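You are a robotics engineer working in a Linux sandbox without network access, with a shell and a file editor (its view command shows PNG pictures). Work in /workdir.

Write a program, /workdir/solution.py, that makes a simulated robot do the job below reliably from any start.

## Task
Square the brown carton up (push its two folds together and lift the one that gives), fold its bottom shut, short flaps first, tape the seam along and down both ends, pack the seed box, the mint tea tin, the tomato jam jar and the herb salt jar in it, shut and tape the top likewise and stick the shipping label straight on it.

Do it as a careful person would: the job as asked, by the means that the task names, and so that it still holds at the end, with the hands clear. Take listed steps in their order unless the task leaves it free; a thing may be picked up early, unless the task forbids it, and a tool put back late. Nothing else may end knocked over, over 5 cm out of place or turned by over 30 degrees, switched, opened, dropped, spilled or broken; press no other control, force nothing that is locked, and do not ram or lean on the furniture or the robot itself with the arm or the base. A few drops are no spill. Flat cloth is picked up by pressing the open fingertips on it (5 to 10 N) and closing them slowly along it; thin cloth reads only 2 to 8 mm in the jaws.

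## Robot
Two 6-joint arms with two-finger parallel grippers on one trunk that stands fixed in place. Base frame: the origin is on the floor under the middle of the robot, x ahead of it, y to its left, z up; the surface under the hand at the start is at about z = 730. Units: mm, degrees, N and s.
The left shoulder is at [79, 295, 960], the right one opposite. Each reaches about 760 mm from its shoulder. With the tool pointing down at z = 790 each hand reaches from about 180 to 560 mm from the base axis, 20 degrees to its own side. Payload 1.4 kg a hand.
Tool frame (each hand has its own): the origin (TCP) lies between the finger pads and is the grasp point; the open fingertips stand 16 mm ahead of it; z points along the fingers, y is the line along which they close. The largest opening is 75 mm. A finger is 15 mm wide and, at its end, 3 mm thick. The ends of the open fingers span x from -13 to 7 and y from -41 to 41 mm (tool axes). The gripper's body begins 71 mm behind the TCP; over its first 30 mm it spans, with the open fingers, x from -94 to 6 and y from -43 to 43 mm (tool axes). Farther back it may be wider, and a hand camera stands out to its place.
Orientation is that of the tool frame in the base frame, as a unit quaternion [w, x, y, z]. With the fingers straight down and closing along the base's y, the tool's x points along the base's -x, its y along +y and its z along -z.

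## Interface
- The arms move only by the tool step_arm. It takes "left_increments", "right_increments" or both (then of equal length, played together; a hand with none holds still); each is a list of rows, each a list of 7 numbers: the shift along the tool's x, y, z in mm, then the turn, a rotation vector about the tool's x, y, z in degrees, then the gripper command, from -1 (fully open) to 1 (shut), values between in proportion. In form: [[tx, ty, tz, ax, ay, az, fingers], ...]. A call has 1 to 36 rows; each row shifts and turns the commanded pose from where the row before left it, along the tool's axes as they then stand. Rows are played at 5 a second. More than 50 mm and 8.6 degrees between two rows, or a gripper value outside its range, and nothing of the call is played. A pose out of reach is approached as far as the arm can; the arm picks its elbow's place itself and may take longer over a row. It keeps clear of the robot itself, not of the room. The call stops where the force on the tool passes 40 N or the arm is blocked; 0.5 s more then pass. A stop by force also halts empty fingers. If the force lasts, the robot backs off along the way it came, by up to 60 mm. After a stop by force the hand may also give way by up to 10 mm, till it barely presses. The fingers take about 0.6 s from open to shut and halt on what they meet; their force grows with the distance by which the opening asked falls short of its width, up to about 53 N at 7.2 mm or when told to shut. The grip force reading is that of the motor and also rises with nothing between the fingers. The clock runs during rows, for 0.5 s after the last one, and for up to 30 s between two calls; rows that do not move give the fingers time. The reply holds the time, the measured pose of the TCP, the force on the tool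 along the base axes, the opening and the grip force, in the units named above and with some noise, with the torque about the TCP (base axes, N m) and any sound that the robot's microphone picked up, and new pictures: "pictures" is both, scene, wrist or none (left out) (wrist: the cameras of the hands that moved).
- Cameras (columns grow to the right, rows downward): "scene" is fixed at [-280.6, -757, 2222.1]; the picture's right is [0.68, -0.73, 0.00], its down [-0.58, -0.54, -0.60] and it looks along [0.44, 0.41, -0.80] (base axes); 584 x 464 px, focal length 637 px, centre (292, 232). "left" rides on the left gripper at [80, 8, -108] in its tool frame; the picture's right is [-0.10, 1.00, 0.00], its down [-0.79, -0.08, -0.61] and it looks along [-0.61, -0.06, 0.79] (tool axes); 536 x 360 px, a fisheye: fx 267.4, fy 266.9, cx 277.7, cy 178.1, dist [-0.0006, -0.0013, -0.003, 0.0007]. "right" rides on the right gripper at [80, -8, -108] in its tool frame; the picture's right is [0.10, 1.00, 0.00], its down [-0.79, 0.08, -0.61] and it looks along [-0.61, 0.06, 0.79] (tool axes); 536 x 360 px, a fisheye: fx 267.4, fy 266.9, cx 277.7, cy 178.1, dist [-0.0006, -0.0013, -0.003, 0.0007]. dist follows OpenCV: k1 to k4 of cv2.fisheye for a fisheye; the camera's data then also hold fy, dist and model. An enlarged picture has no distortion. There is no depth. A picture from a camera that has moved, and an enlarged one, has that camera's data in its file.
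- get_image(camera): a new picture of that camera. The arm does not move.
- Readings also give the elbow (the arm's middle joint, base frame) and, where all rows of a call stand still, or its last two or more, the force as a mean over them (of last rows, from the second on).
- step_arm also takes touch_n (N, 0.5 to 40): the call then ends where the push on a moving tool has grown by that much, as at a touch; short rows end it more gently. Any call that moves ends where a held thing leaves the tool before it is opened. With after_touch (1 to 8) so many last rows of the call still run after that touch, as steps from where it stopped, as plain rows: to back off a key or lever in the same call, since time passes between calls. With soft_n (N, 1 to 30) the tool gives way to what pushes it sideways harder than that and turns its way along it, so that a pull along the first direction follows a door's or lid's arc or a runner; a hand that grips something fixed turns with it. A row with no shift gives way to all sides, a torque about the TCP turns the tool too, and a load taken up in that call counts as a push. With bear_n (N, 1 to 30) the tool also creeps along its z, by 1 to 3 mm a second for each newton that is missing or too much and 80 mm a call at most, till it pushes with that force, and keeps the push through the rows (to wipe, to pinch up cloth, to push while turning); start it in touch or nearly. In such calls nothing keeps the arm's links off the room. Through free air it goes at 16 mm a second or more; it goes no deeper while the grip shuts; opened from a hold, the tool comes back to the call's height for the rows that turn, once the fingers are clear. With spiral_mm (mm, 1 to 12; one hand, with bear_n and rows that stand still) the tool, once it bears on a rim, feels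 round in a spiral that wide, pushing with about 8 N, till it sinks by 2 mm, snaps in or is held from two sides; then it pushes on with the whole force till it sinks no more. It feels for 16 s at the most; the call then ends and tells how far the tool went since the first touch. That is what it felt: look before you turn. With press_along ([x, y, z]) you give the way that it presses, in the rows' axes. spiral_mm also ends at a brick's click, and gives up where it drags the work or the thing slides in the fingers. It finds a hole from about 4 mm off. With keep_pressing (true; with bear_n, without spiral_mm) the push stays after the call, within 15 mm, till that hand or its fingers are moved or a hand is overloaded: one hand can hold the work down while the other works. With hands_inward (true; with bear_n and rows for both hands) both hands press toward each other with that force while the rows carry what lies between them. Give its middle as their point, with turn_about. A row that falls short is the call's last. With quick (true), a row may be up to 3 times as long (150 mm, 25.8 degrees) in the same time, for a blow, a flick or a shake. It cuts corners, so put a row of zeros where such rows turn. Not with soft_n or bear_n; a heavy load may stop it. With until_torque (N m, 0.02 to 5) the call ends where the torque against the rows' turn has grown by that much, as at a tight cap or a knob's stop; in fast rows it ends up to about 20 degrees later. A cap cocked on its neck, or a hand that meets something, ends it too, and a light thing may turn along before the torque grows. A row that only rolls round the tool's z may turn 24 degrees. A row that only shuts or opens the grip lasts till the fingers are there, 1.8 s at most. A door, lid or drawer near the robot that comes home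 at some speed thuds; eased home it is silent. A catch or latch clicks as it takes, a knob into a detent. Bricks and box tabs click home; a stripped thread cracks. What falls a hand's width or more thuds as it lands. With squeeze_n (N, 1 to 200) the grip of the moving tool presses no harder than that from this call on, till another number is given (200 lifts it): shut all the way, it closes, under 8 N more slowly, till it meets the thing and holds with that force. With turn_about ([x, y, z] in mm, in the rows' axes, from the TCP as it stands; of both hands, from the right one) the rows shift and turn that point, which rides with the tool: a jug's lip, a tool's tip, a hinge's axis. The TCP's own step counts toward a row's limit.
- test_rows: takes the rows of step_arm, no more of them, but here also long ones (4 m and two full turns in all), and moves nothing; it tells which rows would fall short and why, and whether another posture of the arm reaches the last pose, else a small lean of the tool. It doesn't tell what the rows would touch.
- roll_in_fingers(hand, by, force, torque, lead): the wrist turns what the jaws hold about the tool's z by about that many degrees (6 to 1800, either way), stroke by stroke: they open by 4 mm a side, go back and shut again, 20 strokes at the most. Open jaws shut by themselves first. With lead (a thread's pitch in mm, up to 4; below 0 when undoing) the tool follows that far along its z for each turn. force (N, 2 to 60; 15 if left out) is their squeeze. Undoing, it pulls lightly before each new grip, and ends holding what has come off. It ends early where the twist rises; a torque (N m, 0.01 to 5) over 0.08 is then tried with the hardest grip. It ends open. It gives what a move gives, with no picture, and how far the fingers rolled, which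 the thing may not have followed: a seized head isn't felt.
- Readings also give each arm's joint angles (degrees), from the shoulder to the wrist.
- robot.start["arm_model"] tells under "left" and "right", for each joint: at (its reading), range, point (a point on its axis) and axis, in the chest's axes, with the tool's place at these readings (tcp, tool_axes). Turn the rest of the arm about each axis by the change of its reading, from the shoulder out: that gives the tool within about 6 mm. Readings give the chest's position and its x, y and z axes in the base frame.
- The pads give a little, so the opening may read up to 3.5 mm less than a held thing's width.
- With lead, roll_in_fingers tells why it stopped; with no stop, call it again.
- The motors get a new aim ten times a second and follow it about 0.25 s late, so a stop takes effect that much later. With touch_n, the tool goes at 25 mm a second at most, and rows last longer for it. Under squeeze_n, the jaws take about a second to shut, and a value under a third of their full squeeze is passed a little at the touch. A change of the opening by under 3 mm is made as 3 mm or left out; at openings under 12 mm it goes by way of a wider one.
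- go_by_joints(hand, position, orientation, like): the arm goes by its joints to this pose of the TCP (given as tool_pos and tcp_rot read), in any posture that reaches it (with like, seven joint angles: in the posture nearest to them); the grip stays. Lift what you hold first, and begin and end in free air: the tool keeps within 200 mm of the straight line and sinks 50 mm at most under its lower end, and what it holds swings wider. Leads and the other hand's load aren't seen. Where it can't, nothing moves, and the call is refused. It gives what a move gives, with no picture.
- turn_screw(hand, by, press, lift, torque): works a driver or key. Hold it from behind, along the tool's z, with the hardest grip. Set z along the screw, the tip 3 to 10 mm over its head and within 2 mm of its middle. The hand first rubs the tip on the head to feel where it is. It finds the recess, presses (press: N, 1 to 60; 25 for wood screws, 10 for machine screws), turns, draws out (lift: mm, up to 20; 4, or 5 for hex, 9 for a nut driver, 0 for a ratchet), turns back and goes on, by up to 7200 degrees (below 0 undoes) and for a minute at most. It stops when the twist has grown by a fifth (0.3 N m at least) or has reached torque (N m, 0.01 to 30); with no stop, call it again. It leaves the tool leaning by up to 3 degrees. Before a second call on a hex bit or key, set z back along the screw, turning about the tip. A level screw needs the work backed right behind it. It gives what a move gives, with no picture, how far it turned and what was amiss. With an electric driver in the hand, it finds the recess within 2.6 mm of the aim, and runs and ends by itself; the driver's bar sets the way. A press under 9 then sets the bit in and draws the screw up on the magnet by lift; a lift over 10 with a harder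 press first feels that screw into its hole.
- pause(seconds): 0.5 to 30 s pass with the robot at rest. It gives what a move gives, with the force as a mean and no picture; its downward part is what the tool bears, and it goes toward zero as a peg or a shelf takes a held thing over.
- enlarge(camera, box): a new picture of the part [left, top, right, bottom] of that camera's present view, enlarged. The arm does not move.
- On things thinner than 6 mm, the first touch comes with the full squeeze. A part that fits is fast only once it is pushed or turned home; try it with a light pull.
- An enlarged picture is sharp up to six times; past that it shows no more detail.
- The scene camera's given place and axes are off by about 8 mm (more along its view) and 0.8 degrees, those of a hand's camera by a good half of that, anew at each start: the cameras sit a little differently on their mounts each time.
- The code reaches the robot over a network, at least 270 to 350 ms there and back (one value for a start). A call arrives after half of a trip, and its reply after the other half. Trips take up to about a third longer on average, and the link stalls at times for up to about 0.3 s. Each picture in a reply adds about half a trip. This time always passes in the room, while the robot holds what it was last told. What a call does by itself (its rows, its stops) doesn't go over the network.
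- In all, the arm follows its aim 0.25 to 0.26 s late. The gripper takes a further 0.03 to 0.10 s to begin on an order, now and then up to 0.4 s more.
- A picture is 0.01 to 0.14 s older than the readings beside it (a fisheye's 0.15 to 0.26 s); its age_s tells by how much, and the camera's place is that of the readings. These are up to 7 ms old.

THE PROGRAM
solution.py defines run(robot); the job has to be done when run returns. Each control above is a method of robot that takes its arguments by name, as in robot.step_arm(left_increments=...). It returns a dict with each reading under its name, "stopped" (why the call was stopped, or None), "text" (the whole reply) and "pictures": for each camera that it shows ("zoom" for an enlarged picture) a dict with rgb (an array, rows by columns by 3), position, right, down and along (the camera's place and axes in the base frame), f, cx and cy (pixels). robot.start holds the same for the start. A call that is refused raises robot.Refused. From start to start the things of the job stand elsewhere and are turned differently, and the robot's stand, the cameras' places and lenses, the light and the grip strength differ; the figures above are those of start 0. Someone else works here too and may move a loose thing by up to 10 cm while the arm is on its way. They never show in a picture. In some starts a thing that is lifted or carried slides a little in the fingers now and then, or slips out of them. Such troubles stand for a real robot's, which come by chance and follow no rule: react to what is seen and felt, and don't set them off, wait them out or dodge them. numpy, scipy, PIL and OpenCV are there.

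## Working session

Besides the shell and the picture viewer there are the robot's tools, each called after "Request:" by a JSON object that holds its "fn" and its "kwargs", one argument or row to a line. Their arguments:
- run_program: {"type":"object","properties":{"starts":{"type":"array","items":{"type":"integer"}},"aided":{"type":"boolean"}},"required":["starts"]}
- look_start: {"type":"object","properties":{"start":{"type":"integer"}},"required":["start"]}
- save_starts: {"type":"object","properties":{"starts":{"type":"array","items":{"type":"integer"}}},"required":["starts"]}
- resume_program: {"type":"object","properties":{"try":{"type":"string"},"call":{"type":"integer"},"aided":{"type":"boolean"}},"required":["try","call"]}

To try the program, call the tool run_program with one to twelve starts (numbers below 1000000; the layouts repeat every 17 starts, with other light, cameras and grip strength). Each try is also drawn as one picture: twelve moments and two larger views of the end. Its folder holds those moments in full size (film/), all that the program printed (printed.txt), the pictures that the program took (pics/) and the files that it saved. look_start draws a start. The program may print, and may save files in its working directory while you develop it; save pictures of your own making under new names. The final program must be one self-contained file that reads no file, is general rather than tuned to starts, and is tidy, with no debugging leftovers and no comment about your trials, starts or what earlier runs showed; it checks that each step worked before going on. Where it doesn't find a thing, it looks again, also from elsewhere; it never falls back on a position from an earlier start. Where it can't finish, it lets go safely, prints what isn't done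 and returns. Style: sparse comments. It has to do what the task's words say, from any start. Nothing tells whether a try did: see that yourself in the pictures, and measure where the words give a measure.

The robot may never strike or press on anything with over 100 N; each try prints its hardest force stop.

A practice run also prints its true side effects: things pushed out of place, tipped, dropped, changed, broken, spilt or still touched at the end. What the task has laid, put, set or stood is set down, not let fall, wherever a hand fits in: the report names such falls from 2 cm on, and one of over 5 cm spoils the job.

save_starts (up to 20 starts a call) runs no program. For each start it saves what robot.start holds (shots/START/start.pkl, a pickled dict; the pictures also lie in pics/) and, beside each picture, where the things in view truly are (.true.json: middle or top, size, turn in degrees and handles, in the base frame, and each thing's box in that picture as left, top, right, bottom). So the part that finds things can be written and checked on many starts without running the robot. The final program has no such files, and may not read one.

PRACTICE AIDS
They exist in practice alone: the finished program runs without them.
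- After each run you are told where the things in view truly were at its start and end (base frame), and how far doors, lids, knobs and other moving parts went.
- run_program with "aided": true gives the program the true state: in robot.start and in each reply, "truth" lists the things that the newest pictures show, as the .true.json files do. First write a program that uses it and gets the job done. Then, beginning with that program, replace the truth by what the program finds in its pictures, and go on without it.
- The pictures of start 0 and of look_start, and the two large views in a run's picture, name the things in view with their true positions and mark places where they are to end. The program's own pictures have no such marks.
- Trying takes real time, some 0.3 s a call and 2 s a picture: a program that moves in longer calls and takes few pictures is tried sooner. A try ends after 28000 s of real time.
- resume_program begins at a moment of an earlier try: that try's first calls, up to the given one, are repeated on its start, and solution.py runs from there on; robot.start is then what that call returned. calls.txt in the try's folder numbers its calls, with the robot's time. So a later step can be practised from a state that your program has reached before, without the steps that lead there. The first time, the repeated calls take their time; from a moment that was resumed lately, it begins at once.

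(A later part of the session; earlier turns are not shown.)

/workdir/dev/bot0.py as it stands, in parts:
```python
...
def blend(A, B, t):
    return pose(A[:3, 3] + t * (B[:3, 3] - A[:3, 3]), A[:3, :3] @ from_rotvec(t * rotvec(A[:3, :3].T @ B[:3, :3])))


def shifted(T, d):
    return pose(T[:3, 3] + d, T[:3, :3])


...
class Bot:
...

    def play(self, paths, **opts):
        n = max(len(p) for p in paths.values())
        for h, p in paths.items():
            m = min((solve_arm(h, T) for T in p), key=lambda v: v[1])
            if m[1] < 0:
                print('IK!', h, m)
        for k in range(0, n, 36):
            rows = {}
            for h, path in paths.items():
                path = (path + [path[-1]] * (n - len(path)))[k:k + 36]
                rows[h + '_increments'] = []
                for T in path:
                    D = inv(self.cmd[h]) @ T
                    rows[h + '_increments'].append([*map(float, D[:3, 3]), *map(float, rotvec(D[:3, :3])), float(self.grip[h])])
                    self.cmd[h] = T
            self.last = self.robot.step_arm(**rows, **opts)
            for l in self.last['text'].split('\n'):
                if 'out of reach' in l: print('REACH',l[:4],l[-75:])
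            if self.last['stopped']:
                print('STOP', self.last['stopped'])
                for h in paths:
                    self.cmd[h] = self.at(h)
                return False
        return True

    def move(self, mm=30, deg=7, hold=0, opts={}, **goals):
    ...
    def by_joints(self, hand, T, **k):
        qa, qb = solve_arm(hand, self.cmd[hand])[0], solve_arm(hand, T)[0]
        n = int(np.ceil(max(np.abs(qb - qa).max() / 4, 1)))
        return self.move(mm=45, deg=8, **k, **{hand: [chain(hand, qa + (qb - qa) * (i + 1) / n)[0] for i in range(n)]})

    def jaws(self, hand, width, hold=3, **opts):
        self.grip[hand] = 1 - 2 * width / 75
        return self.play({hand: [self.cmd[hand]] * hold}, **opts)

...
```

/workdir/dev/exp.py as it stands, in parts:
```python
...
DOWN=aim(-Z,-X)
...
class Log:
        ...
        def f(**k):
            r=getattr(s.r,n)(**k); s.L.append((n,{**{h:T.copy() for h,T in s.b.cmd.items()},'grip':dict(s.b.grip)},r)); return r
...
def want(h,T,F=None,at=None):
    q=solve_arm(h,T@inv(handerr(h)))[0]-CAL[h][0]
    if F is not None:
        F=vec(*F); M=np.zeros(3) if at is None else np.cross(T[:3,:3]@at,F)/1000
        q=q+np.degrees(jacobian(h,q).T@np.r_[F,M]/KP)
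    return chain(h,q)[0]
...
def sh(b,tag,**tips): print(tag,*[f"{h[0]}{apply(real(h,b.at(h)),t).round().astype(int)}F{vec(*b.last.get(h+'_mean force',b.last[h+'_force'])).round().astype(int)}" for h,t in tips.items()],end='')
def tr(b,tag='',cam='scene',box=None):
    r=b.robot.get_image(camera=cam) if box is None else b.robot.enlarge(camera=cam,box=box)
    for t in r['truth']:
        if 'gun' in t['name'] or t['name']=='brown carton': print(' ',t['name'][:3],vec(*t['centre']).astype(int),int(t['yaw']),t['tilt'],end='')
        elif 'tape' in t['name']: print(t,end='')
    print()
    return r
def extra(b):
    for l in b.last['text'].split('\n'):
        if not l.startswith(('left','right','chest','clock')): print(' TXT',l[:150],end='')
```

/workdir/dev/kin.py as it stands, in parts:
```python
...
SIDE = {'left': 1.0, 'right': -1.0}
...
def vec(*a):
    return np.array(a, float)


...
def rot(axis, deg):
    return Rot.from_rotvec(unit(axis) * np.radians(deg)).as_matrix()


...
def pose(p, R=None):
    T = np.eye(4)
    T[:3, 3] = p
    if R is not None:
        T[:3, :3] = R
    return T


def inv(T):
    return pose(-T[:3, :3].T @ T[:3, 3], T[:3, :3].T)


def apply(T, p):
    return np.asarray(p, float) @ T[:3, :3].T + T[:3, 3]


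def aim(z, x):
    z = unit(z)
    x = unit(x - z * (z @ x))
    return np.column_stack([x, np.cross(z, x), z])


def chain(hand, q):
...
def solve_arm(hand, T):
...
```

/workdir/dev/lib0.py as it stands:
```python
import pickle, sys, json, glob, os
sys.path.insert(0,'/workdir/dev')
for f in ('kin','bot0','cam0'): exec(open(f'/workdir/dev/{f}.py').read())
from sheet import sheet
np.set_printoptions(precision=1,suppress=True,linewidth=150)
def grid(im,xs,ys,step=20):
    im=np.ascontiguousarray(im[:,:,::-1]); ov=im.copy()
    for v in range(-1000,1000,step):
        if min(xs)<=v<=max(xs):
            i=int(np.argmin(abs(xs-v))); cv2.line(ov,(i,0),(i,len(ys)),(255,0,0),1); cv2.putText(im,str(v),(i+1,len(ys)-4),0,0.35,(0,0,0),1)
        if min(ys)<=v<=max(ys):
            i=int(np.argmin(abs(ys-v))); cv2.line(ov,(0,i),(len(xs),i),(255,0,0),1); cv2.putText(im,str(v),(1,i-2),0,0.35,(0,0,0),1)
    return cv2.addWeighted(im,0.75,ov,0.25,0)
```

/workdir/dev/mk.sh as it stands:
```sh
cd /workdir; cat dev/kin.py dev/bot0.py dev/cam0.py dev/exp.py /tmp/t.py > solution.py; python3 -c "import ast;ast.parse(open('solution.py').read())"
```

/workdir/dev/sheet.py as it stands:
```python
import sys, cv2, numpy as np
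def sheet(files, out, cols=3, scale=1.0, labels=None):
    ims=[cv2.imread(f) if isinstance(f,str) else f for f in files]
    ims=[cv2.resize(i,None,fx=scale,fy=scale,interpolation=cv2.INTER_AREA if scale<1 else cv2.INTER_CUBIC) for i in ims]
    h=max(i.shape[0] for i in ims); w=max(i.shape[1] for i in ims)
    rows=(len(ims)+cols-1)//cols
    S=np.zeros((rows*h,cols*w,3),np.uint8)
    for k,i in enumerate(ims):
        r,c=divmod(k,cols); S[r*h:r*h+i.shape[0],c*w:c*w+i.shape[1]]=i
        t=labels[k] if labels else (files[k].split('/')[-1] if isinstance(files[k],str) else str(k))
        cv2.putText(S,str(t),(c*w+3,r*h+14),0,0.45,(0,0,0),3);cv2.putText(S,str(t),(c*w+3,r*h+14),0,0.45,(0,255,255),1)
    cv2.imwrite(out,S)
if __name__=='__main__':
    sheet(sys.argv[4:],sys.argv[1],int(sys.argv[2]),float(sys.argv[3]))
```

Request:
{"fn": "resume_program", "kwargs": {
  "try": "runs/029_start4",
  "call": 90,
  "aided": true
}}

```text
start 4: the program ran to its end; ended at 182 s after 2 calls; force stops 0; side effects: parcel back is still touched; picture: runs/030_start4/film.png
truly, at the start (base frame, mm): brown carton middle [410.0, -137.0, 732.0], turned -90.0 degrees; seed box middle [415.0, 60.0, 745.0], turned -82.0 degrees; brown carton inside top [365.0, -137.0, 813.0], turned -90.0 degrees; mint tea tin middle [280.0, 249.0, 762.0], turned 134.0 degrees; tomato jam jar middle [281.0, 71.0, 761.0], turned -89.0 degrees; herb salt jar middle [371.0, 170.0, 759.0], turned 123.0 degrees; shipping label middle [545.0, 128.0, 805.0], turned -90.0 degrees; brown carton left bottom flap middle [323.0, -102.0, 738.0], turned to 0.0 degrees (shut 90.0, open 0.0); brown carton front bottom flap middle [319.0, -137.0, 732.0], turned to 0.0 degrees (shut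 90.0, open 0.0); brown carton left wall middle [410.0, -102.0, 738.0], turned to 2.0 degrees (shut 90.0, open 0.0); brown carton back bottom flap middle [319.0, -297.0, 741.0], turned to 0.0 degrees (shut 90.0, open 0.0); brown carton left top flap middle [497.0, -102.0, 738.0], turned to 0.0 degrees (shut 90.0, open 0.0); brown carton back wall middle [410.0, -297.0, 741.0], turned to 178.0 degrees (shut 90.0, open 0.0); brown carton front top flap middle [501.0, -137.0, 732.0], turned to 0.0 degrees (shut 90.0, open 0.0); brown carton right bottom flap middle [323.0, -332.0, 735.0], turned to -0.0 degrees (shut 90.0, open 0.0); brown carton right wall middle [410.0, -332.0, 735.0], turned to 2.0 degrees (shut 90.0, open 0.0)
truly, at the end (base frame, mm): brown carton middle [409.0, -165.0, 732.0], turned -89.0 degrees; seed box middle [415.0, 60.0, 745.0], turned -82.0 degrees; mint tea tin middle [280.0, 249.0, 762.0], turned 134.0 degrees; tomato jam jar middle [281.0, 71.0, 761.0], turned -89.0 degrees; herb salt jar middle [371.0, 170.0, 759.0], turned 123.0 degrees; shipping label middle [545.0, 128.0, 805.0], turned -90.0 degrees; brown carton left wall middle [408.0, -52.0, 814.0], turned to 87.4 degrees (shut 90.0, open 0.0); brown carton back wall middle [409.0, -172.0, 895.0], turned to 92.6 degrees (shut 90.0, open 0.0); brown carton left bottom flap middle [321.0, -52.0, 814.0], turned to 0.0 degrees (shut 90.0, open 0.0); brown carton left top flap middle [496.0, -51.0, 814.0], turned to 0.0 degrees (shut 90.0, open 0.0); brown carton back bottom flap middle [318.0, -173.0, 895.0], turned to 0.1 degrees (shut 90.0, open 0.0); brown carton back top flap middle [501.0, -171.0, 895.0], turned to 0.1 degrees (shut 90.0, open 0.0); brown carton front bottom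 flap middle [318.0, -166.0, 732.0], turned to 0.0 degrees (shut 90.0, open 0.0); brown carton front top flap middle [501.0, -164.0, 732.0], turned to 0.1 degrees (shut 90.0, open 0.0); brown carton right wall middle [411.0, -285.0, 814.0], turned to 87.4 degrees (shut 90.0, open 0.0); brown carton right bottom flap middle [323.0, -286.0, 813.0], turned to 0.1 degrees (shut 90.0, open 0.0)
truly, parts that move: brown carton left bottom flap turns from 90 (shut) to 0 (open) degrees: 0 at the start, 0 to 0 on the way, 0 at the end; brown carton front bottom flap turns from 90 (shut) to 0 (open) degrees: 0 at the start, 0 to 0 on the way, 0 at the end; brown carton left wall turns from 90 (shut) to 0 (open) degrees: 2 at the start, 2 to 87.9 on the way, 87.4 at the end; brown carton back bottom flap turns from 90 (shut) to 0 (open) degrees: 0 at the start, 0 to 0.1 on the way, 0.1 at the end; brown carton left top flap turns from 90 (shut) to 0 (open) degrees: 0 at the start, 0 to 0 on the way, 0 at the end; brown carton back wall turns from 90 (shut) to 0 (open) degrees: 178 at the start, 92.1 to 178 on the way, 92.6 at the end; brown carton front top flap turns from 90 (shut) to 0 (open) degrees: 0 at the start, 0 to 0.1 on the way, 0.1 at the end; brown carton right bottom flap turns from 90 (shut) to 0 (open) degrees: -0 at the start, -0 to 0.1 on the way, 0.1 at the end
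resumed 177.8 177.9
 r[ 423 -529  825]F[ 1 -3 -1]  bro [ 409 -165  732] -89 0
```

```bash
cd /workdir; cp $(ls runs/030_start4/pics/*zoom.png | tail -1) dev/v/a.png
```

```text
(no output)
```

View /workdir/dev/v/a.png

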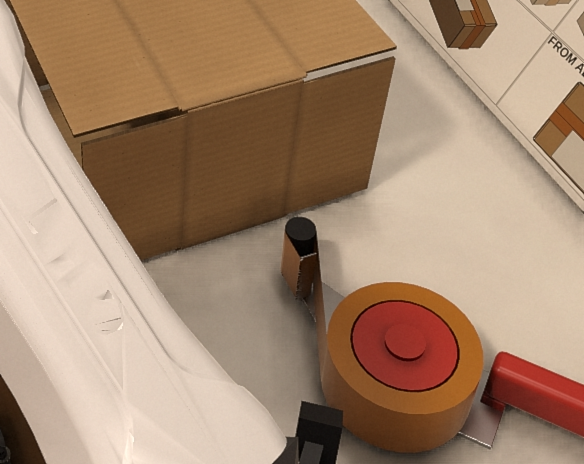

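```bash
cd /workdir; ls runs/030_start4/film; python3 dev/sheet.py dev/v/a.png 4 0.65 $(ls runs/030_start4/film/*.png | head -8); python3 - <<'EOF'
import pickle
s,L=pickle.load(open('runs/030_start4/log.pkl','rb'))
print(L[0][2]['text'])
s,L=pickle.load(open('runs/029_start4/log.pkl','rb'))
print([(l[2].get('right_width'),l[2].get('right_grasp_force')) for l in L if l[0]=='step_arm'])
EOF
```

```text
00_117s.png
01_125s.png
02_125s.png
03_134s.png
04_143s.png
05_143s.png
06_152s.png
07_152s.png
08_164s.png
09_173s.png
10_173s.png
11_182s.png
clock: 181.8
left_tool_pos: [407.1, -46.1, 907.9]
left_tcp_rot: [0.079, -0.003, 0.929, -0.362]
left_force: [-0.1, 0.0, 2.2]
left_mean force: [-0.24, -0.32, 2.53]
left_ft_torque: [-0.01, 0.02, 0.0]
left_width: 0.0
left_grasp_force: 44.9
left_joint angles: [32.4, 31.0, 0.0, 93.6, 21.7, 60.8, 41.7]
left_elbow: [192.0, 216.0, 1186.0]
right_tool_pos: [262.6, -636.0, 821.2]
right_tcp_rot: [0.013, 0.914, 0.404, 0.018]
right_force: [1.9, -1.9, -0.9]
right_mean force: [1.44, -2.98, -0.77]
right_ft_torque: [0.01, 0.03, 0.01]
right_width: 0.0
right_grasp_force: 45.1
right_joint angles: [-65.7, 36.1, 0.0, 94.4, 48.1, 87.9, 66.7]
right_elbow: [132.0, -460.0, 1173.1]
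right joints allow a turn about the tool's z of: [50.0, -190.0]
chest position: [-0.1, -0.0, 959.9]
chest axes: [[1.0, 0.0, 0.0], [0.0, 1.0, 0.0], [0.0, 0.0, 1.0]]
[(21.8, 59.0), (21.8, 58.9), (21.8, 58.8), (21.8, 58.5), (21.8, 59.1), (21.8, 58.9), (21.8, 59.0), (21.8, 58.4), (21.8, 59.1), (21.8, 59.2), (21.8, 59.2), (21.8, 58.4), (21.8, 59.4), (21.8, 58.9), (21.8, 58.8), (21.8, 59.1), (21.8, 58.8), (21.8, 59.1)]
```

View /workdir/dev/v/a.png

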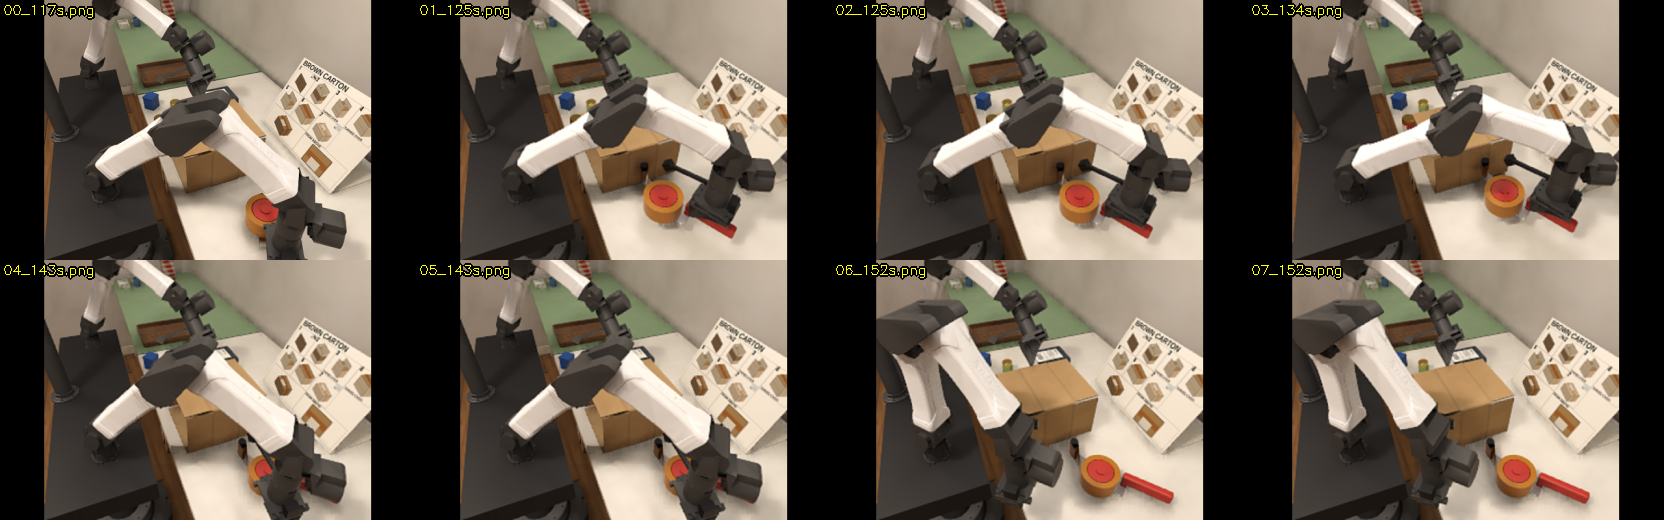

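```bash
cd /workdir
python3 - <<'EOF'
import cv2,numpy as np
P='runs/004_start4/pics/'
def cr(f,x,y,s=200):
    a=cv2.imread(f); a=np.pad(a,((100,100),(100,100),(0,0)))[y+100-s//2:y+100+s//2,x+100-s//2:x+100+s//2].astype(float)
    return cv2.resize(np.clip((a/255)**0.6*270,0,255).astype(np.uint8),(500,500),interpolation=cv2.INTER_CUBIC)
cv2.imwrite('dev/v/a.png',np.hstack([cr(P+'017_zoom.png',240,380),cr(P+'022_zoom.png',280,330),cr('runs/030_start4/pics/'+sorted(__import__('os').listdir('runs/030_start4/pics'))[-1],305,270,130)]))
EOF
```

```text
(no output)
```

View /workdir/dev/v/a.png

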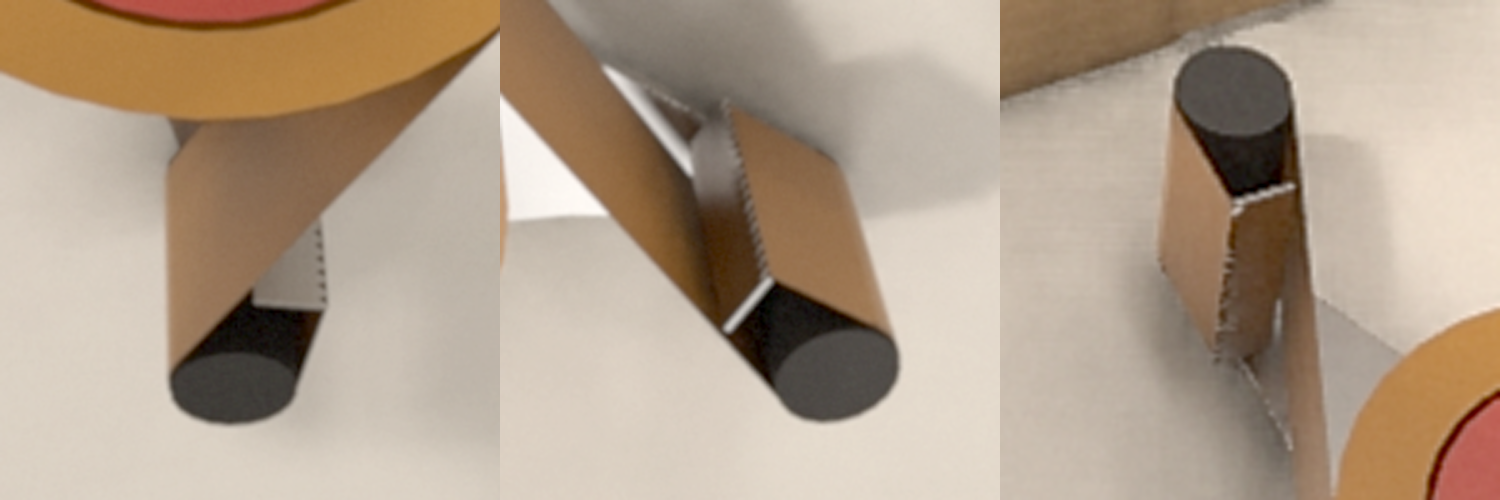

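```bash
cd /workdir; ls runs/027_start4/film runs/029_start4/film | tr '\n' ' '; sed -n 69,92p runs/029_start4/calls.txt | tr '\n' ';'; python3 - <<'EOF'
import cv2,numpy as np,glob
def cr(f,x,y,s=130):
    a=cv2.imread(f); a=a[y-s//2:y+s//2,x-s//2:x+s//2].astype(float)
    return cv2.resize(np.clip((a/255)**0.7*290,0,255).astype(np.uint8),(400,400),interpolation=cv2.INTER_CUBIC)
fs=sorted(glob.glob('runs/029_start4/film/*'))+sorted(glob.glob('runs/027_start4/film/*'))
fs=[f for f in fs if ('029' in f and int(f[-8:-5]) in range(128,138)) or ('029' in f and int(f[-8:-5]) in range(156,168)) or ('027' in f and f[-8]=='1' and int(f[-8:-5]) in range(132,143))]
print(fs)
cv2.imwrite('dev/v/a.png',np.hstack([cr(f,350,290) for f in fs[:4]]))
EOF
```

```text
runs/027_start4/film: 00_88s.png 01_94s.png 02_99s.png 03_99s.png 04_100s.png 05_108s.png 06_115s.png 07_124s.png 08_132s.png 09_132s.png 10_142s.png 11_147s.png  runs/029_start4/film: 00_88s.png 01_94s.png 02_108s.png 03_115s.png 04_122s.png 05_125s.png 06_138s.png 07_147s.png 08_154s.png 09_159s.png 10_178s.png 11_178s.png 69 125.1 s step_arm;70 125.4 s get_image;71 129.3 s step_arm;72 129.7 s get_image;73 134.1 s step_arm;74 136.1 s step_arm;75 138.3 s step_arm;76 142.5 s step_arm;77 145.4 s step_arm;78 147.0 s step_arm;79 147.4 s enlarge;80 151.4 s step_arm;81 154.0 s step_arm;82 154.3 s get_image;83 158.7 s step_arm;84 159.0 s get_image;85 163.6 s step_arm;86 165.8 s step_arm;87 168.0 s step_arm;88 173.2 s step_arm;89 176.1 s step_arm;90 177.8 s step_arm;91 178.1 s enlarge;Traceback (most recent call last):
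  File "<stdin>", line 6, in <module>
ValueError: invalid literal for int() with base 10: '_88'
```

View /workdir/dev/v/a.png

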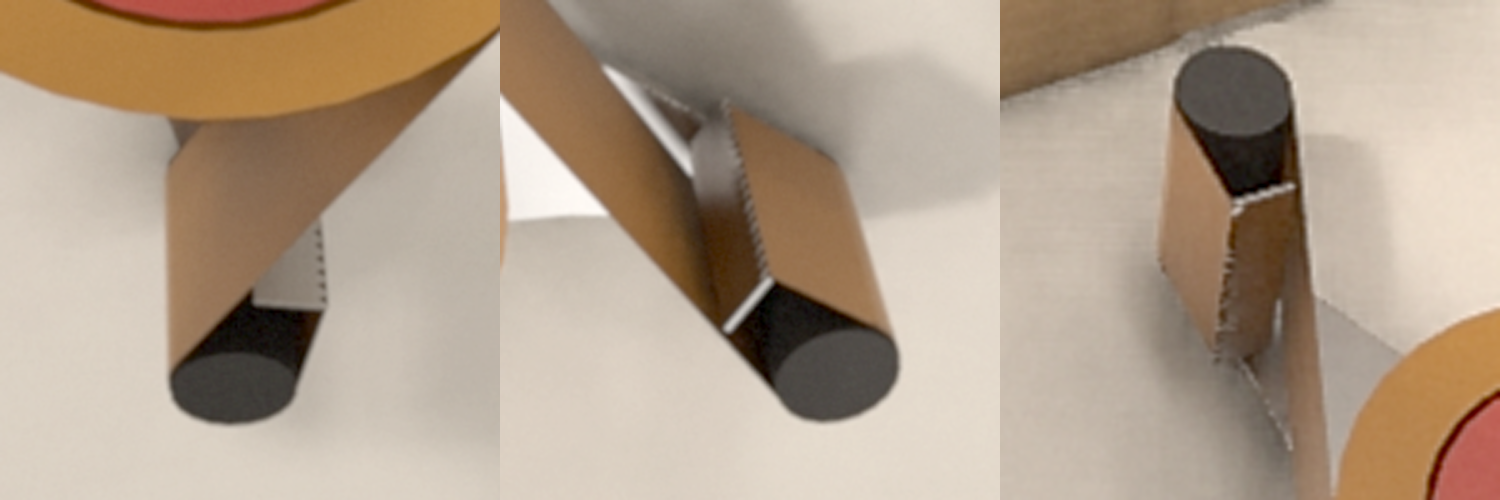

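```bash
cd /workdir; cat > /tmp/t.py <<'EOF'
FROM='027_start4'
def main(b):
    ROL=vec(141.5,-49,0)
    grasp=pose((-48,-17,-2),rot(Z,180)@DOWN); rol=apply(inv(grasp),ROL)
    def g(x,y,az,F=(0,0,0),z=820):
        return want('right',pose((x,y,z),rot(Z,az))@pose(-ROL)@grasp,vec(*F)+(0,0,1.7),rol)
    B=[290,240,410,335]
    b.move(right=g(362,-315,140),mm=15,deg=5)
    b.move(right=g(362,-294,140),mm=4,hold=2)
    b.move(right=g(362,-294,140,(0,9,0)),mm=4,hold=5);sh(b,'F',right=rol);extra(b);tr(b,box=B)
    b.move(right=g(385,-294,135,(0,9,0)),mm=2,hold=3);sh(b,'mv',right=rol);extra(b);tr(b,box=B)
    b.move(right=g(430,-292,120,(0,9,0)),mm=3,hold=3);sh(b,'mv',right=rol);extra(b);tr(b,box=B)
    b.move(right=g(350,-292,120,(0,9,0)),mm=3,hold=3);sh(b,'back',right=rol);extra(b);tr(b,box=B)
    b.move(right=g(380,-292,120,(0,22,0)),mm=3,hold=3);sh(b,'hard',right=rol);extra(b);tr(b,box=B)
    b.move(right=g(400,-320,120),mm=3,hold=3);sh(b,'off',right=rol);extra(b);tr(b,box=B)
EOF
sh dev/mk.sh; python3 dev/dry.py 027_start4 67
```

```text
 | IK problems: 0
```

Request:
{"fn": "resume_program", "kwargs": {
  "try": "runs/027_start4",
  "call": 67,
  "aided": true
}}

```text
start 4: the program ran to its end; ended at 157 s after 14 calls; force stops 0; side effects: parcel back is still touched; parcel gun is still touched; picture: runs/031_start4/film.png
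truly, at the start (base frame, mm): brown carton middle [410.0, -137.0, 732.0], turned -90.0 degrees; seed box middle [415.0, 60.0, 745.0], turned -82.0 degrees; brown carton inside top [365.0, -137.0, 813.0], turned -90.0 degrees; mint tea tin middle [280.0, 249.0, 762.0], turned 134.0 degrees; tomato jam jar middle [281.0, 71.0, 761.0], turned -89.0 degrees; herb salt jar middle [371.0, 170.0, 759.0], turned 123.0 degrees; shipping label middle [545.0, 128.0, 805.0], turned -90.0 degrees; brown carton left bottom flap middle [323.0, -102.0, 738.0], turned to 0.0 degrees (shut 90.0, open 0.0); brown carton front bottom flap middle [319.0, -137.0, 732.0], turned to 0.0 degrees (shut 90.0, open 0.0); brown carton left wall middle [410.0, -102.0, 738.0], turned to 2.0 degrees (shut 90.0, open 0.0); brown carton back bottom flap middle [319.0, -297.0, 741.0], turned to 0.0 degrees (shut 90.0, open 0.0); brown carton left top flap middle [497.0, -102.0, 738.0], turned to 0.0 degrees (shut 90.0, open 0.0); brown carton back wall middle [410.0, -297.0, 741.0], turned to 178.0 degrees (shut 90.0, open 0.0); brown carton front top flap middle [501.0, -137.0, 732.0], turned to 0.0 degrees (shut 90.0, open 0.0); brown carton right bottom flap middle [323.0, -332.0, 735.0], turned to -0.0 degrees (shut 90.0, open 0.0); brown carton right wall middle [410.0, -332.0, 735.0], turned to 2.0 degrees (shut 90.0, open 0.0)
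truly, at the end (base frame, mm): brown carton middle [409.0, -58.0, 732.0], turned -85.0 degrees; seed box middle [412.0, 101.0, 745.0], turned -86.0 degrees; brown carton inside top [364.0, -62.0, 813.0], turned -85.0 degrees; mint tea tin middle [280.0, 249.0, 762.0], turned 134.0 degrees; tomato jam jar middle [281.0, 72.0, 761.0], turned -89.0 degrees; herb salt jar middle [371.0, 170.0, 759.0], turned 123.0 degrees; shipping label middle [545.0, 128.0, 805.0], turned -90.0 degrees; red tape gun middle [442.0, -472.0, 814.0], turned 120.0 degrees; brown carton left wall middle [402.0, 13.0, 801.0], turned to 55.4 degrees (shut 90.0, open 0.0); brown carton back wall middle [417.0, -148.0, 867.0], turned to 124.6 degrees (shut 90.0, open 0.0); brown carton left bottom flap middle [315.0, 4.0, 800.0], turned to 1.2 degrees (shut 90.0, open 0.0); brown carton left top flap middle [489.0, 20.0, 800.0], turned to 1.5 degrees (shut 90.0, open 0.0); brown carton back bottom flap middle [326.0, -157.0, 867.0], turned to 0.1 degrees (shut 90.0, open 0.0); brown carton back top flap middle [508.0, -140.0, 867.0], turned to 0.1 degrees (shut 90.0, open 0.0); brown carton front bottom flap middle [318.0, -66.0, 732.0], turned to 0.1 degrees (shut 90.0, open 0.0); brown carton front top flap middle [500.0, -49.0, 732.0], turned to 0.1 degrees (shut 90.0, open 0.0)
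truly, parts that move: brown carton left bottom flap turns from 90 (shut) to 0 (open) degrees: 0 at the start, 0 to 1.2 on the way, 1.2 at the end; brown carton front bottom flap turns from 90 (shut) to 0 (open) degrees: 0 at the start, 0 to 0.1 on the way, 0.1 at the end; brown carton left wall turns from 90 (shut) to 0 (open) degrees: 2 at the start, 2 to 88.7 on the way, 55.4 at the end; brown carton back bottom flap turns from 90 (shut) to 0 (open) degrees: 0 at the start, 0 to 0.1 on the way, 0.1 at the end; brown carton left top flap turns from 90 (shut) to 0 (open) degrees: 0 at the start, 0 to 1.5 on the way, 1.5 at the end; brown carton back wall turns from 90 (shut) to 0 (open) degrees: 178 at the start, 91.3 to 178 on the way, 124.6 at the end; brown carton front top flap turns from 90 (shut) to 0 (open) degrees: 0 at the start, 0 to 0.1 on the way, 0.1 at the end; brown carton right bottom flap turns from 90 (shut) to 0 (open) degrees: -0 at the start, -0 to -0 on the way, -0 at the end
resumed 121.0 121.0
F r[ 371 -288  814]F[ 2 -8 -4]  bro [ 408 -165  732] -90 0  red [ 451 -429  812] 139 2
mv r[ 396 -287  815]F[-6 -4 -4]  bro [ 408 -165  732] -90 0  red [ 465 -434  815] 134 3
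mv r[ 438 -287  818]F[-2 -6 -4]  bro [ 409 -165  732] -90 0  red [ 469 -445  815] 120 2
back r[ 366 -284  813]F[ 4 -7 -6]  bro [ 402 -161  732] -93 0  red [ 390 -442  808] 117 2
hard r[ 401 -277  818]F[ -2 -15  -4]  bro [ 412 -155  732] -89 0  red [ 422 -440  812] 117 2
off r[ 408 -319  817]F[-4  3 -4]  bro [409 -58 732] -85 0  red [ 442 -472  814] 120 3
```

```bash
cd /workdir; python3 dev/sheet.py dev/v/a.png 3 0.75 $(ls runs/031_start4/pics/*zoom.png | tail -6)
```

```text
(no output)
```

View /workdir/dev/v/a.png

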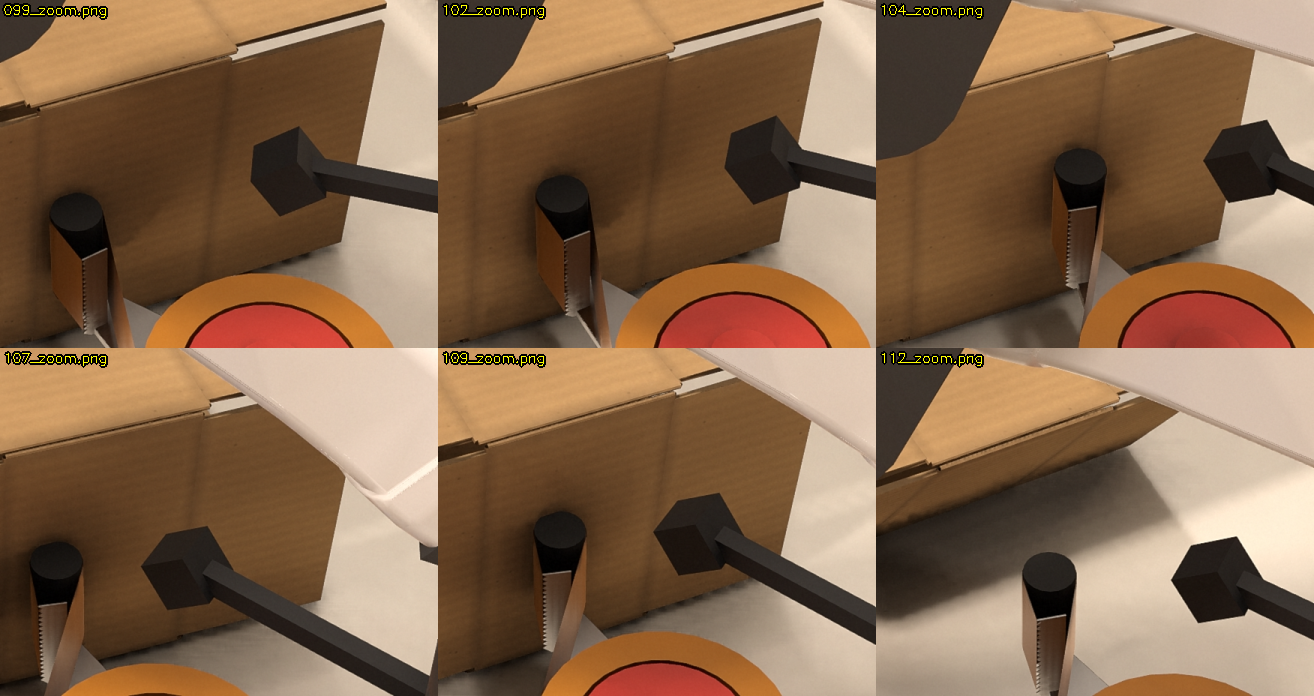

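```bash
cd /workdir
cat > /tmp/s.py <<'EOF'
exec(open('/workdir/dev/lib0.py').read())
def body(hand,q):
    T,J=chain(hand,q); pts=[J[3][0],J[4][0],(J[3][0]+J[2][0])/2,apply(T,(-44,0,-110))]
    d=[np.linalg.norm(np.maximum([p[0]-130,p[2]-865],0)) for p in pts]
    return np.array(d)
print(body('left',[63.5,34,159.6,-80.3,99.9,-88.6]),body('left',[68.5,40.4,127.3,-52,124.8,-77.2]),body('left',[65.6,44.5,113.7,-35.8,137.9,-67.2]),body('left',[68.9,35.9,145.5,-67.1,112.3,-83]),body('left',[60.8,18.7,165,-70.7,97.3,-88]))
def tool(hand,c,yaw,th,tht,psi,cam,l):
    s=SIDE[hand]; z=vec(np.cos(np.radians(psi)),-s*np.sin(np.radians(psi)),0); R=aim(z,cam*s*np.cross(Z,z))
    B=rot(Z,yaw)@rot(Y,th); return pose(c+B@(-118,l,81.75),rot(Z,yaw)@rot(Y,tht)@R)
for hand in SIDE:
  for x,y in((408,-165),(450,-165),(450,-100),(510,-185),(400,-260),(450,-260)):
    res=[]
    for psi in range(-15,76,15):
      for cam in(1,-1):
        for l in(-40,0,40):
          for t0,t1 in((0,90),(15,80),(30,75)):
            xe=max(400,x-70)
            a=solve_arm(hand,tool(hand,vec(x,y,813.5),0,0,t0,psi,cam,l)); m=solve_arm(hand,tool(hand,vec((x+xe)/2,y,888),0,50,50,psi,cam,l)); e=solve_arm(hand,tool(hand,vec(xe,y,860.5),0,90,t1,psi,cam,l))
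            res.append((round(min(a[1],m[1],e[1],(body(hand,a[0]).min()-80)/3)),psi,cam,l,t0,round(a[1]),round(m[1]),round(e[1])))
    print(hand,x,y,[max(r for r in res if r[4]==t) for t in(0,15,30)])
EOF
python3 /tmp/s.py
```

```text
[ 61.8  48.  187.8  67.6] [ 80.5  75.1 183.9 111.6] [108.5 108.2 186.2 153.4] [ 63.7  48.7 185.7  74.4] [ 96.7  76.7 220.9  81.3]
left 408 -165 [(-8, 75, 1, -40, 0, 5, 61, 17), (-1, 75, 1, -40, 15, 14, 61, 23), (9, 60, 1, 40, 30, 27, 66, 32)]
left 450 -165 [(3, 75, 1, -40, 0, 8, 57, 17), (7, 75, 1, 0, 15, 11, 55, 35), (16, 60, 1, 0, 30, 34, 58, 21)]
left 450 -100 [(-2, 75, 1, -40, 0, -2, 53, 35), (6, 75, 1, -40, 15, 7, 53, 39), (16, 60, 1, -40, 30, 31, 66, 28)]
left 510 -185 [(7, 75, 1, 0, 0, 11, 48, 7), (14, 75, 1, 40, 15, 14, 49, 24), (24, 75, 1, 40, 30, 24, 49, 28)]
left 400 -260 [(-9, 75, 1, 0, 0, 14, 44, 0), (-2, 75, 1, 0, 15, 22, 44, 6), (6, 75, 1, 40, 30, 24, 59, 22)]
left 450 -260 [(3, 75, 1, 40, 0, 11, 52, 12), (8, 75, 1, 40, 15, 19, 52, 19), (15, 75, 1, 40, 30, 28, 52, 22)]
right 408 -165 [(-10, 75, -1, -40, 0, -10, 10, -4), (9, 60, -1, -40, 15, 9, 22, 21), (14, 60, -1, -40, 30, 14, 22, 27)]
right 450 -165 [(-16, 75, 1, -40, 0, -1, -16, -10), (12, 60, -1, -40, 15, 12, 22, 21), (17, 60, -1, 0, 30, 17, 25, 27)]
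right 450 -100 [(-16, 75, -1, 40, 0, -16, 7, -4), (7, 75, -1, -40, 15, 7, 12, 13), (16, 30, 1, 40, 30, 17, 57, 35)]
right 510 -185 [(-4, 75, -1, 0, 0, -4, 10, -2), (18, 60, -1, 0, 15, 18, 24, 21), (26, 60, -1, 40, 30, 26, 27, 28)]
right 400 -260 [(-6, 60, -1, 0, 0, -5, 21, -6), (6, 60, -1, 40, 15, 6, 21, 16), (13, 60, -1, 40, 30, 13, 21, 22)]
right 450 -260 [(-17, 60, -1, -40, 0, -17, 9, -17), (12, 45, -1, 0, 15, 12, 33, 14), (21, 45, -1, 0, 30, 21, 33, 21)]
```

```bash
cd /workdir; python3 - <<'EOF'
s=open('dev/bot0.py').read()
if 'grips' not in s:
    s=s.replace("def play(self, paths, **opts):","def play(self, paths, grips={}, **opts):").replace("                for T in path:\n                    D =","                for i, T in enumerate(path):\n                    if h in grips:\n                        self.grip[h] = grips[h][min(k + i, len(grips[h]) - 1)]\n                    D =")
open('dev/bot0.py','w').write(s)
s=open('dev/exp.py').read()
s+='''
def box(b,tag='',cam='scene',zoom=None):
    r=b.robot.get_image(camera=cam) if zoom is None else b.robot.enlarge(camera=cam,box=zoom)
    T={t['name'].replace('brown carton','c').replace(' flap','').replace(' ','_'):t for t in r['truth']}; b.T={**getattr(b,'T',{}),**T}
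    s=''
    for n,sg in (('c_back_wall',0),('c_right_wall',0),('c_left_wall',0)):
        if n in T: t=T[n]; s+=f" {n[2]}w={t['now']:.0f} {vec(*t['centre']).astype(int)} ax{np.round(t['axis'],2).tolist()}"; break
    if 'c' in T: s+=f" c{vec(*T['c']['centre']).astype(int)}y{T['c']['yaw']:.0f}"
    for n,t in sorted(T.items()):
        if 'now' in t and 'wall' not in n and abs(t['now'])>1.5: s+=f" {n[2]}{n.split('_')[2][0]}={t['now']:.0f}"
    print(tag,s); return r
'''
open('dev/exp.py','w').write(s)
EOF
cat > /tmp/t.py <<'EOF'
FROM='019_start4'
def main(b):
    psi=np.radians(60); z=vec(np.cos(psi),-np.sin(psi),0); R0=aim(z,np.cross(Z,z)); y0=-165.5
    def T(th,xp,t=None,back=0,up=0):
        t=np.clip(th,28,80) if t is None else t
        H=vec(xp,y0+25,730+up)+rot(Y,th)@(-181,0,165.25)
        return want('left',pose(H+rot(Y,t)@(vec(-66,0,0)-z*back),rot(Y,t)@R0))
    A=lambda back,up=0: want('left',pose(vec(291,y0+25,895+up)-rot(Y,28)@z*back,rot(Y,28)@R0))
    b.grip['left']=-1
    b.move(right=want('right',pose((330,-420,960),DOWN)),left=shifted(b.cmd['left'],vec(-40,60,80)))
    b.by_joints('left',A(70,80))
    b.move(left=[A(70),A(0)],mm=15,hold=3);sh(b,'at',left=vec(0,0,0));box(b)
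    b.play({'left':[blend(A(0),T(0,538.5),k/4) for k in (0,1,2,3,4,4,4)]},grips={'left':[-.6,-.2,.2,.6,1]});print(b.last['left_width'],end='');sh(b,'shut',left=vec(0,0,0));box(b)
    b.move(left=[T(10,538),T(20,535),T(30,525)],mm=15,hold=2);sh(b,30,left=vec(0,0,0));box(b)
    b.move(left=[T(40,490),T(50,440),T(60,395),T(70,362)],mm=15,hold=2);sh(b,70,left=vec(0,0,0));box(b)
    b.move(left=[T(80,350),T(90,347)],mm=10,hold=2);sh(b,90,left=vec(0,0,0));box(b)
    b.jaws('left',50,hold=4)
    b.move(left=T(90,347,back=60,up=20),mm=15,hold=2);box(b)
EOF
sh dev/mk.sh; python3 dev/dry.py 019_start4 51
```

```text
 | IK problems: 0
```

Request:
{"fn": "resume_program", "kwargs": {
  "try": "runs/019_start4",
  "call": 51,
  "aided": true
}}

```text
start 4: the program ran to its end; ended at 108 s after 15 calls; force stops 0; side effects: parcel back bottom is still touched; picture: runs/032_start4/film.png
truly, at the start (base frame, mm): brown carton middle [410.0, -137.0, 732.0], turned -90.0 degrees; seed box middle [415.0, 60.0, 745.0], turned -82.0 degrees; brown carton inside top [365.0, -137.0, 813.0], turned -90.0 degrees; mint tea tin middle [280.0, 249.0, 762.0], turned 134.0 degrees; tomato jam jar middle [281.0, 71.0, 761.0], turned -89.0 degrees; herb salt jar middle [371.0, 170.0, 759.0], turned 123.0 degrees; shipping label middle [545.0, 128.0, 805.0], turned -90.0 degrees; brown carton left bottom flap middle [323.0, -102.0, 738.0], turned to 0.0 degrees (shut 90.0, open 0.0); brown carton front bottom flap middle [319.0, -137.0, 732.0], turned to 0.0 degrees (shut 90.0, open 0.0); brown carton left wall middle [410.0, -102.0, 738.0], turned to 2.0 degrees (shut 90.0, open 0.0); brown carton back bottom flap middle [319.0, -297.0, 741.0], turned to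 0.0 degrees (shut 90.0, open 0.0); brown carton left top flap middle [497.0, -102.0, 738.0], turned to 0.0 degrees (shut 90.0, open 0.0); brown carton back wall middle [410.0, -297.0, 741.0], turned to 178.0 degrees (shut 90.0, open 0.0); brown carton front top flap middle [501.0, -137.0, 732.0], turned to 0.0 degrees (shut 90.0, open 0.0); brown carton right bottom flap middle [323.0, -332.0, 735.0], turned to -0.0 degrees (shut 90.0, open 0.0); brown carton right wall middle [410.0, -332.0, 735.0], turned to 2.0 degrees (shut 90.0, open 0.0)
truly, at the end (base frame, mm): brown carton middle [403.0, -162.0, 852.0], turned -91.0 degrees; seed box middle [415.0, 60.0, 745.0], turned -82.0 degrees; brown carton inside top [464.0, -163.0, 923.0], turned -91.0 degrees; mint tea tin middle [280.0, 249.0, 762.0], turned 134.0 degrees; tomato jam jar middle [281.0, 71.0, 761.0], turned -89.0 degrees; herb salt jar middle [371.0, 170.0, 759.0], turned 123.0 degrees; shipping label middle [545.0, 128.0, 805.0], turned -90.0 degrees; brown carton back bottom flap middle [523.0, -159.0, 995.0], turned to 1.6 degrees (shut 90.0, open 0.0); brown carton left bottom flap middle [452.0, -43.0, 963.0], turned to 0.0 degrees (shut 90.0, open 0.0); brown carton back wall middle [556.0, -159.0, 910.0], turned to 87.9 degrees (shut 90.0, open 0.0); brown carton left wall middle [482.0, -44.0, 881.0], turned to 92.1 degrees (shut 90.0, open 0.0); brown carton front bottom flap middle [371.0, -161.0, 938.0], turned to -0.0 degrees (shut 90.0, open 0.0); brown carton right bottom flap middle [446.0, -277.0, 963.0], turned to 0.1 degrees (shut 90.0, open 0.0); brown carton right wall middle [477.0, -277.0, 881.0], turned to 92.1 degrees (shut 90.0, open 0.0); brown carton left top flap middle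 [513.0, -45.0, 799.0], turned to 0.0 degrees (shut 90.0, open 0.0); brown carton back top flap middle [588.0, -160.0, 824.0], turned to 0.1 degrees (shut 90.0, open 0.0)
truly, parts that move: brown carton left bottom flap turns from 90 (shut) to 0 (open) degrees: 0 at the start, 0 to 0 on the way, 0 at the end; brown carton front bottom flap turns from 90 (shut) to 0 (open) degrees: 0 at the start, 0 to 0 on the way, -0 at the end; brown carton left wall turns from 90 (shut) to 0 (open) degrees: 2 at the start, 2 to 92.1 on the way, 92.1 at the end; brown carton back bottom flap turns from 90 (shut) to 0 (open) degrees: 0 at the start, -17.4 to 7 on the way, 1.6 at the end; brown carton left top flap turns from 90 (shut) to 0 (open) degrees: 0 at the start, 0 to 0 on the way, 0 at the end; brown carton back wall turns from 90 (shut) to 0 (open) degrees: 178 at the start, 87.9 to 178 on the way, 87.9 at the end; brown carton front top flap turns from 90 (shut) to 0 (open) degrees: 0 at the start, 0 to 0 on the way, 0 at the end; brown carton right bottom flap turns from 90 (shut) to 0 (open) degrees: -0 at the start, -0 to 0.1 on the way, 0.1 at the end
resumed 78.8 78.8
at l[ 291 -141  897]F[-1  2  1]  bw=90 [ 408 -165  895] ax[-1.0, 0.0, 0.0] c[ 408 -165  732]y-90
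2.6shut l[ 301 -142  933]F[ 0  0 -1]  bw=92 [ 417 -168  900] ax[-1.0, 0.0, 0.09] c[ 401 -162  738]y-90 bb=-17
30 l[ 394 -139  992]F[-1  1 -2]  bw=91 [ 500 -163  935] ax[-0.91, -0.02, 0.41] c[ 432 -157  786]y-89 bb=-5
70 l[ 443 -144 1032]F[-2  2  1]  bw=93 [ 501 -170  927] ax[-0.59, 0.0, 0.81] c[ 369 -163  831]y-90 bb=-8
90 l[ 523 -151 1008]F[0 1 8]  bw=94 [ 562 -176  896] ax[-0.27, 0.0, 0.96] c[ 405 -163  851]y-90 bb=7
  bw=88 [ 556 -159  910] ax[-0.35, 0.01, 0.94] c[ 403 -162  852]y-91 bb=2
```

```bash
cd /workdir; python3 - <<'EOF'
s=open('/tmp/t.py').read()
i=s.index("    b.move(left=[T(10,538)"); j=s.index("    b.jaws('left',50")
s=s[:i]+'''    b.move(left=[T(10,538),T(20,535),T(30,525,up=8),T(40,490,45,up=15),T(50,440,60,up=18),T(60,390,72,up=22),T(70,347,80,up=25)],mm=20,hold=3);sh(b,70,left=vec(0,0,0));box(b)
    b.move(left=[T(70,347,80),T(80,347),T(90,347)],mm=10,hold=2);sh(b,90,left=vec(0,0,0));box(b)
'''+s[j:]
s=s.replace(";sh(b,'at',left=vec(0,0,0));box(b)","").replace("print(b.last['left_width'],end='');sh(b,'shut',left=vec(0,0,0));box(b)","")
open('/tmp/t.py','w').write(s)
EOF
sh dev/mk.sh; python3 dev/dry.py 019_start4 51
```

```text
 | IK problems: 0
```

Request:
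{"fn": "resume_program", "kwargs": {
  "try": "runs/019_start4",
  "call": 51,
  "aided": true
}}

```text
start 4: the program ran to its end; ended at 107 s after 11 calls; force stops 0; side effects: none; picture: runs/033_start4/film.png
truly, at the start (base frame, mm): brown carton middle [410.0, -137.0, 732.0], turned -90.0 degrees; seed box middle [415.0, 60.0, 745.0], turned -82.0 degrees; brown carton inside top [365.0, -137.0, 813.0], turned -90.0 degrees; mint tea tin middle [280.0, 249.0, 762.0], turned 134.0 degrees; tomato jam jar middle [281.0, 71.0, 761.0], turned -89.0 degrees; herb salt jar middle [371.0, 170.0, 759.0], turned 123.0 degrees; shipping label middle [545.0, 128.0, 805.0], turned -90.0 degrees; brown carton left bottom flap middle [323.0, -102.0, 738.0], turned to 0.0 degrees (shut 90.0, open 0.0); brown carton front bottom flap middle [319.0, -137.0, 732.0], turned to 0.0 degrees (shut 90.0, open 0.0); brown carton left wall middle [410.0, -102.0, 738.0], turned to 2.0 degrees (shut 90.0, open 0.0); brown carton back bottom flap middle [319.0, -297.0, 741.0], turned to 0.0 degrees (shut 90.0, open 0.0); brown carton left top flap middle [497.0, -102.0, 738.0], turned to 0.0 degrees (shut 90.0, open 0.0); brown carton back wall middle [410.0, -297.0, 741.0], turned to 178.0 degrees (shut 90.0, open 0.0); brown carton front top flap middle [501.0, -137.0, 732.0], turned to 0.0 degrees (shut 90.0, open 0.0); brown carton right bottom flap middle [323.0, -332.0, 735.0], turned to -0.0 degrees (shut 90.0, open 0.0); brown carton right wall middle [410.0, -332.0, 735.0], turned to 2.0 degrees (shut 90.0, open 0.0)
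truly, at the end (base frame, mm): brown carton middle [334.0, -149.0, 861.0], turned -90.0 degrees; seed box middle [415.0, 60.0, 745.0], turned -82.0 degrees; brown carton inside top [415.0, -149.0, 906.0], turned -90.0 degrees; mint tea tin middle [280.0, 249.0, 762.0], turned 134.0 degrees; tomato jam jar middle [281.0, 71.0, 761.0], turned -89.0 degrees; herb salt jar middle [371.0, 170.0, 759.0], turned 123.0 degrees; shipping label middle [545.0, 128.0, 805.0], turned -90.0 degrees; brown carton back bottom flap middle [496.0, -169.0, 953.0], turned to 0.8 degrees (shut 90.0, open 0.0); brown carton left bottom flap middle [414.0, -42.0, 949.0], turned to 0.0 degrees (shut 90.0, open 0.0); brown carton right bottom flap middle [416.0, -276.0, 949.0], turned to 0.1 degrees (shut 90.0, open 0.0); brown carton front bottom flap middle [334.0, -149.0, 953.0], turned to 0.0 degrees (shut 90.0, open 0.0); brown carton back wall middle [496.0, -169.0, 861.0], turned to 97.5 degrees (shut 90.0, open 0.0); brown carton left wall middle [414.0, -42.0, 861.0], turned to 82.5 degrees (shut 90.0, open 0.0); brown carton right wall middle [416.0, -276.0, 861.0], turned to 82.5 degrees (shut 90.0, open 0.0); brown carton right top flap middle [416.0, -276.0, 774.0], turned to 0.2 degrees (shut 90.0, open 0.0); brown carton back top flap middle [496.0, -169.0, 770.0], turned to 0.6 degrees (shut 90.0, open 0.0)
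truly, parts that move: brown carton left bottom flap turns from 90 (shut) to 0 (open) degrees: 0 at the start, 0 to 0 on the way, 0 at the end; brown carton front bottom flap turns from 90 (shut) to 0 (open) degrees: 0 at the start, 0 to 0 on the way, 0 at the end; brown carton left wall turns from 90 (shut) to 0 (open) degrees: 2 at the start, 2 to 89.9 on the way, 82.5 at the end; brown carton back bottom flap turns from 90 (shut) to 0 (open) degrees: 0 at the start, -17.3 to 9.6 on the way, 0.8 at the end; brown carton left top flap turns from 90 (shut) to 0 (open) degrees: 0 at the start, 0 to 0 on the way, 0 at the end; brown carton back wall turns from 90 (shut) to 0 (open) degrees: 178 at the start, 90.1 to 178 on the way, 97.5 at the end; brown carton front top flap turns from 90 (shut) to 0 (open) degrees: 0 at the start, 0 to 0 on the way, 0 at the end; brown carton right bottom flap turns from 90 (shut) to 0 (open) degrees: -0 at the start, -0 to 0.1 on the way, 0.1 at the end
resumed 78.8 78.8
70 l[ 430 -139 1045]F[-4  3 -3]  bw=91 [ 452 -164  922] ax[-0.3, -0.02, 0.95] c[ 296 -160  873]y-90 bb=-5
90 l[ 498 -143  984]F[-5  4  5]  bw=98 [ 502 -168  861] ax[0.01, 0.0, 1.0] c[ 339 -149  863]y-89 bb=10 bt=6
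  bw=98 [ 496 -169  861] ax[0.0, 0.0, 1.0] c[ 334 -149  861]y-90
```

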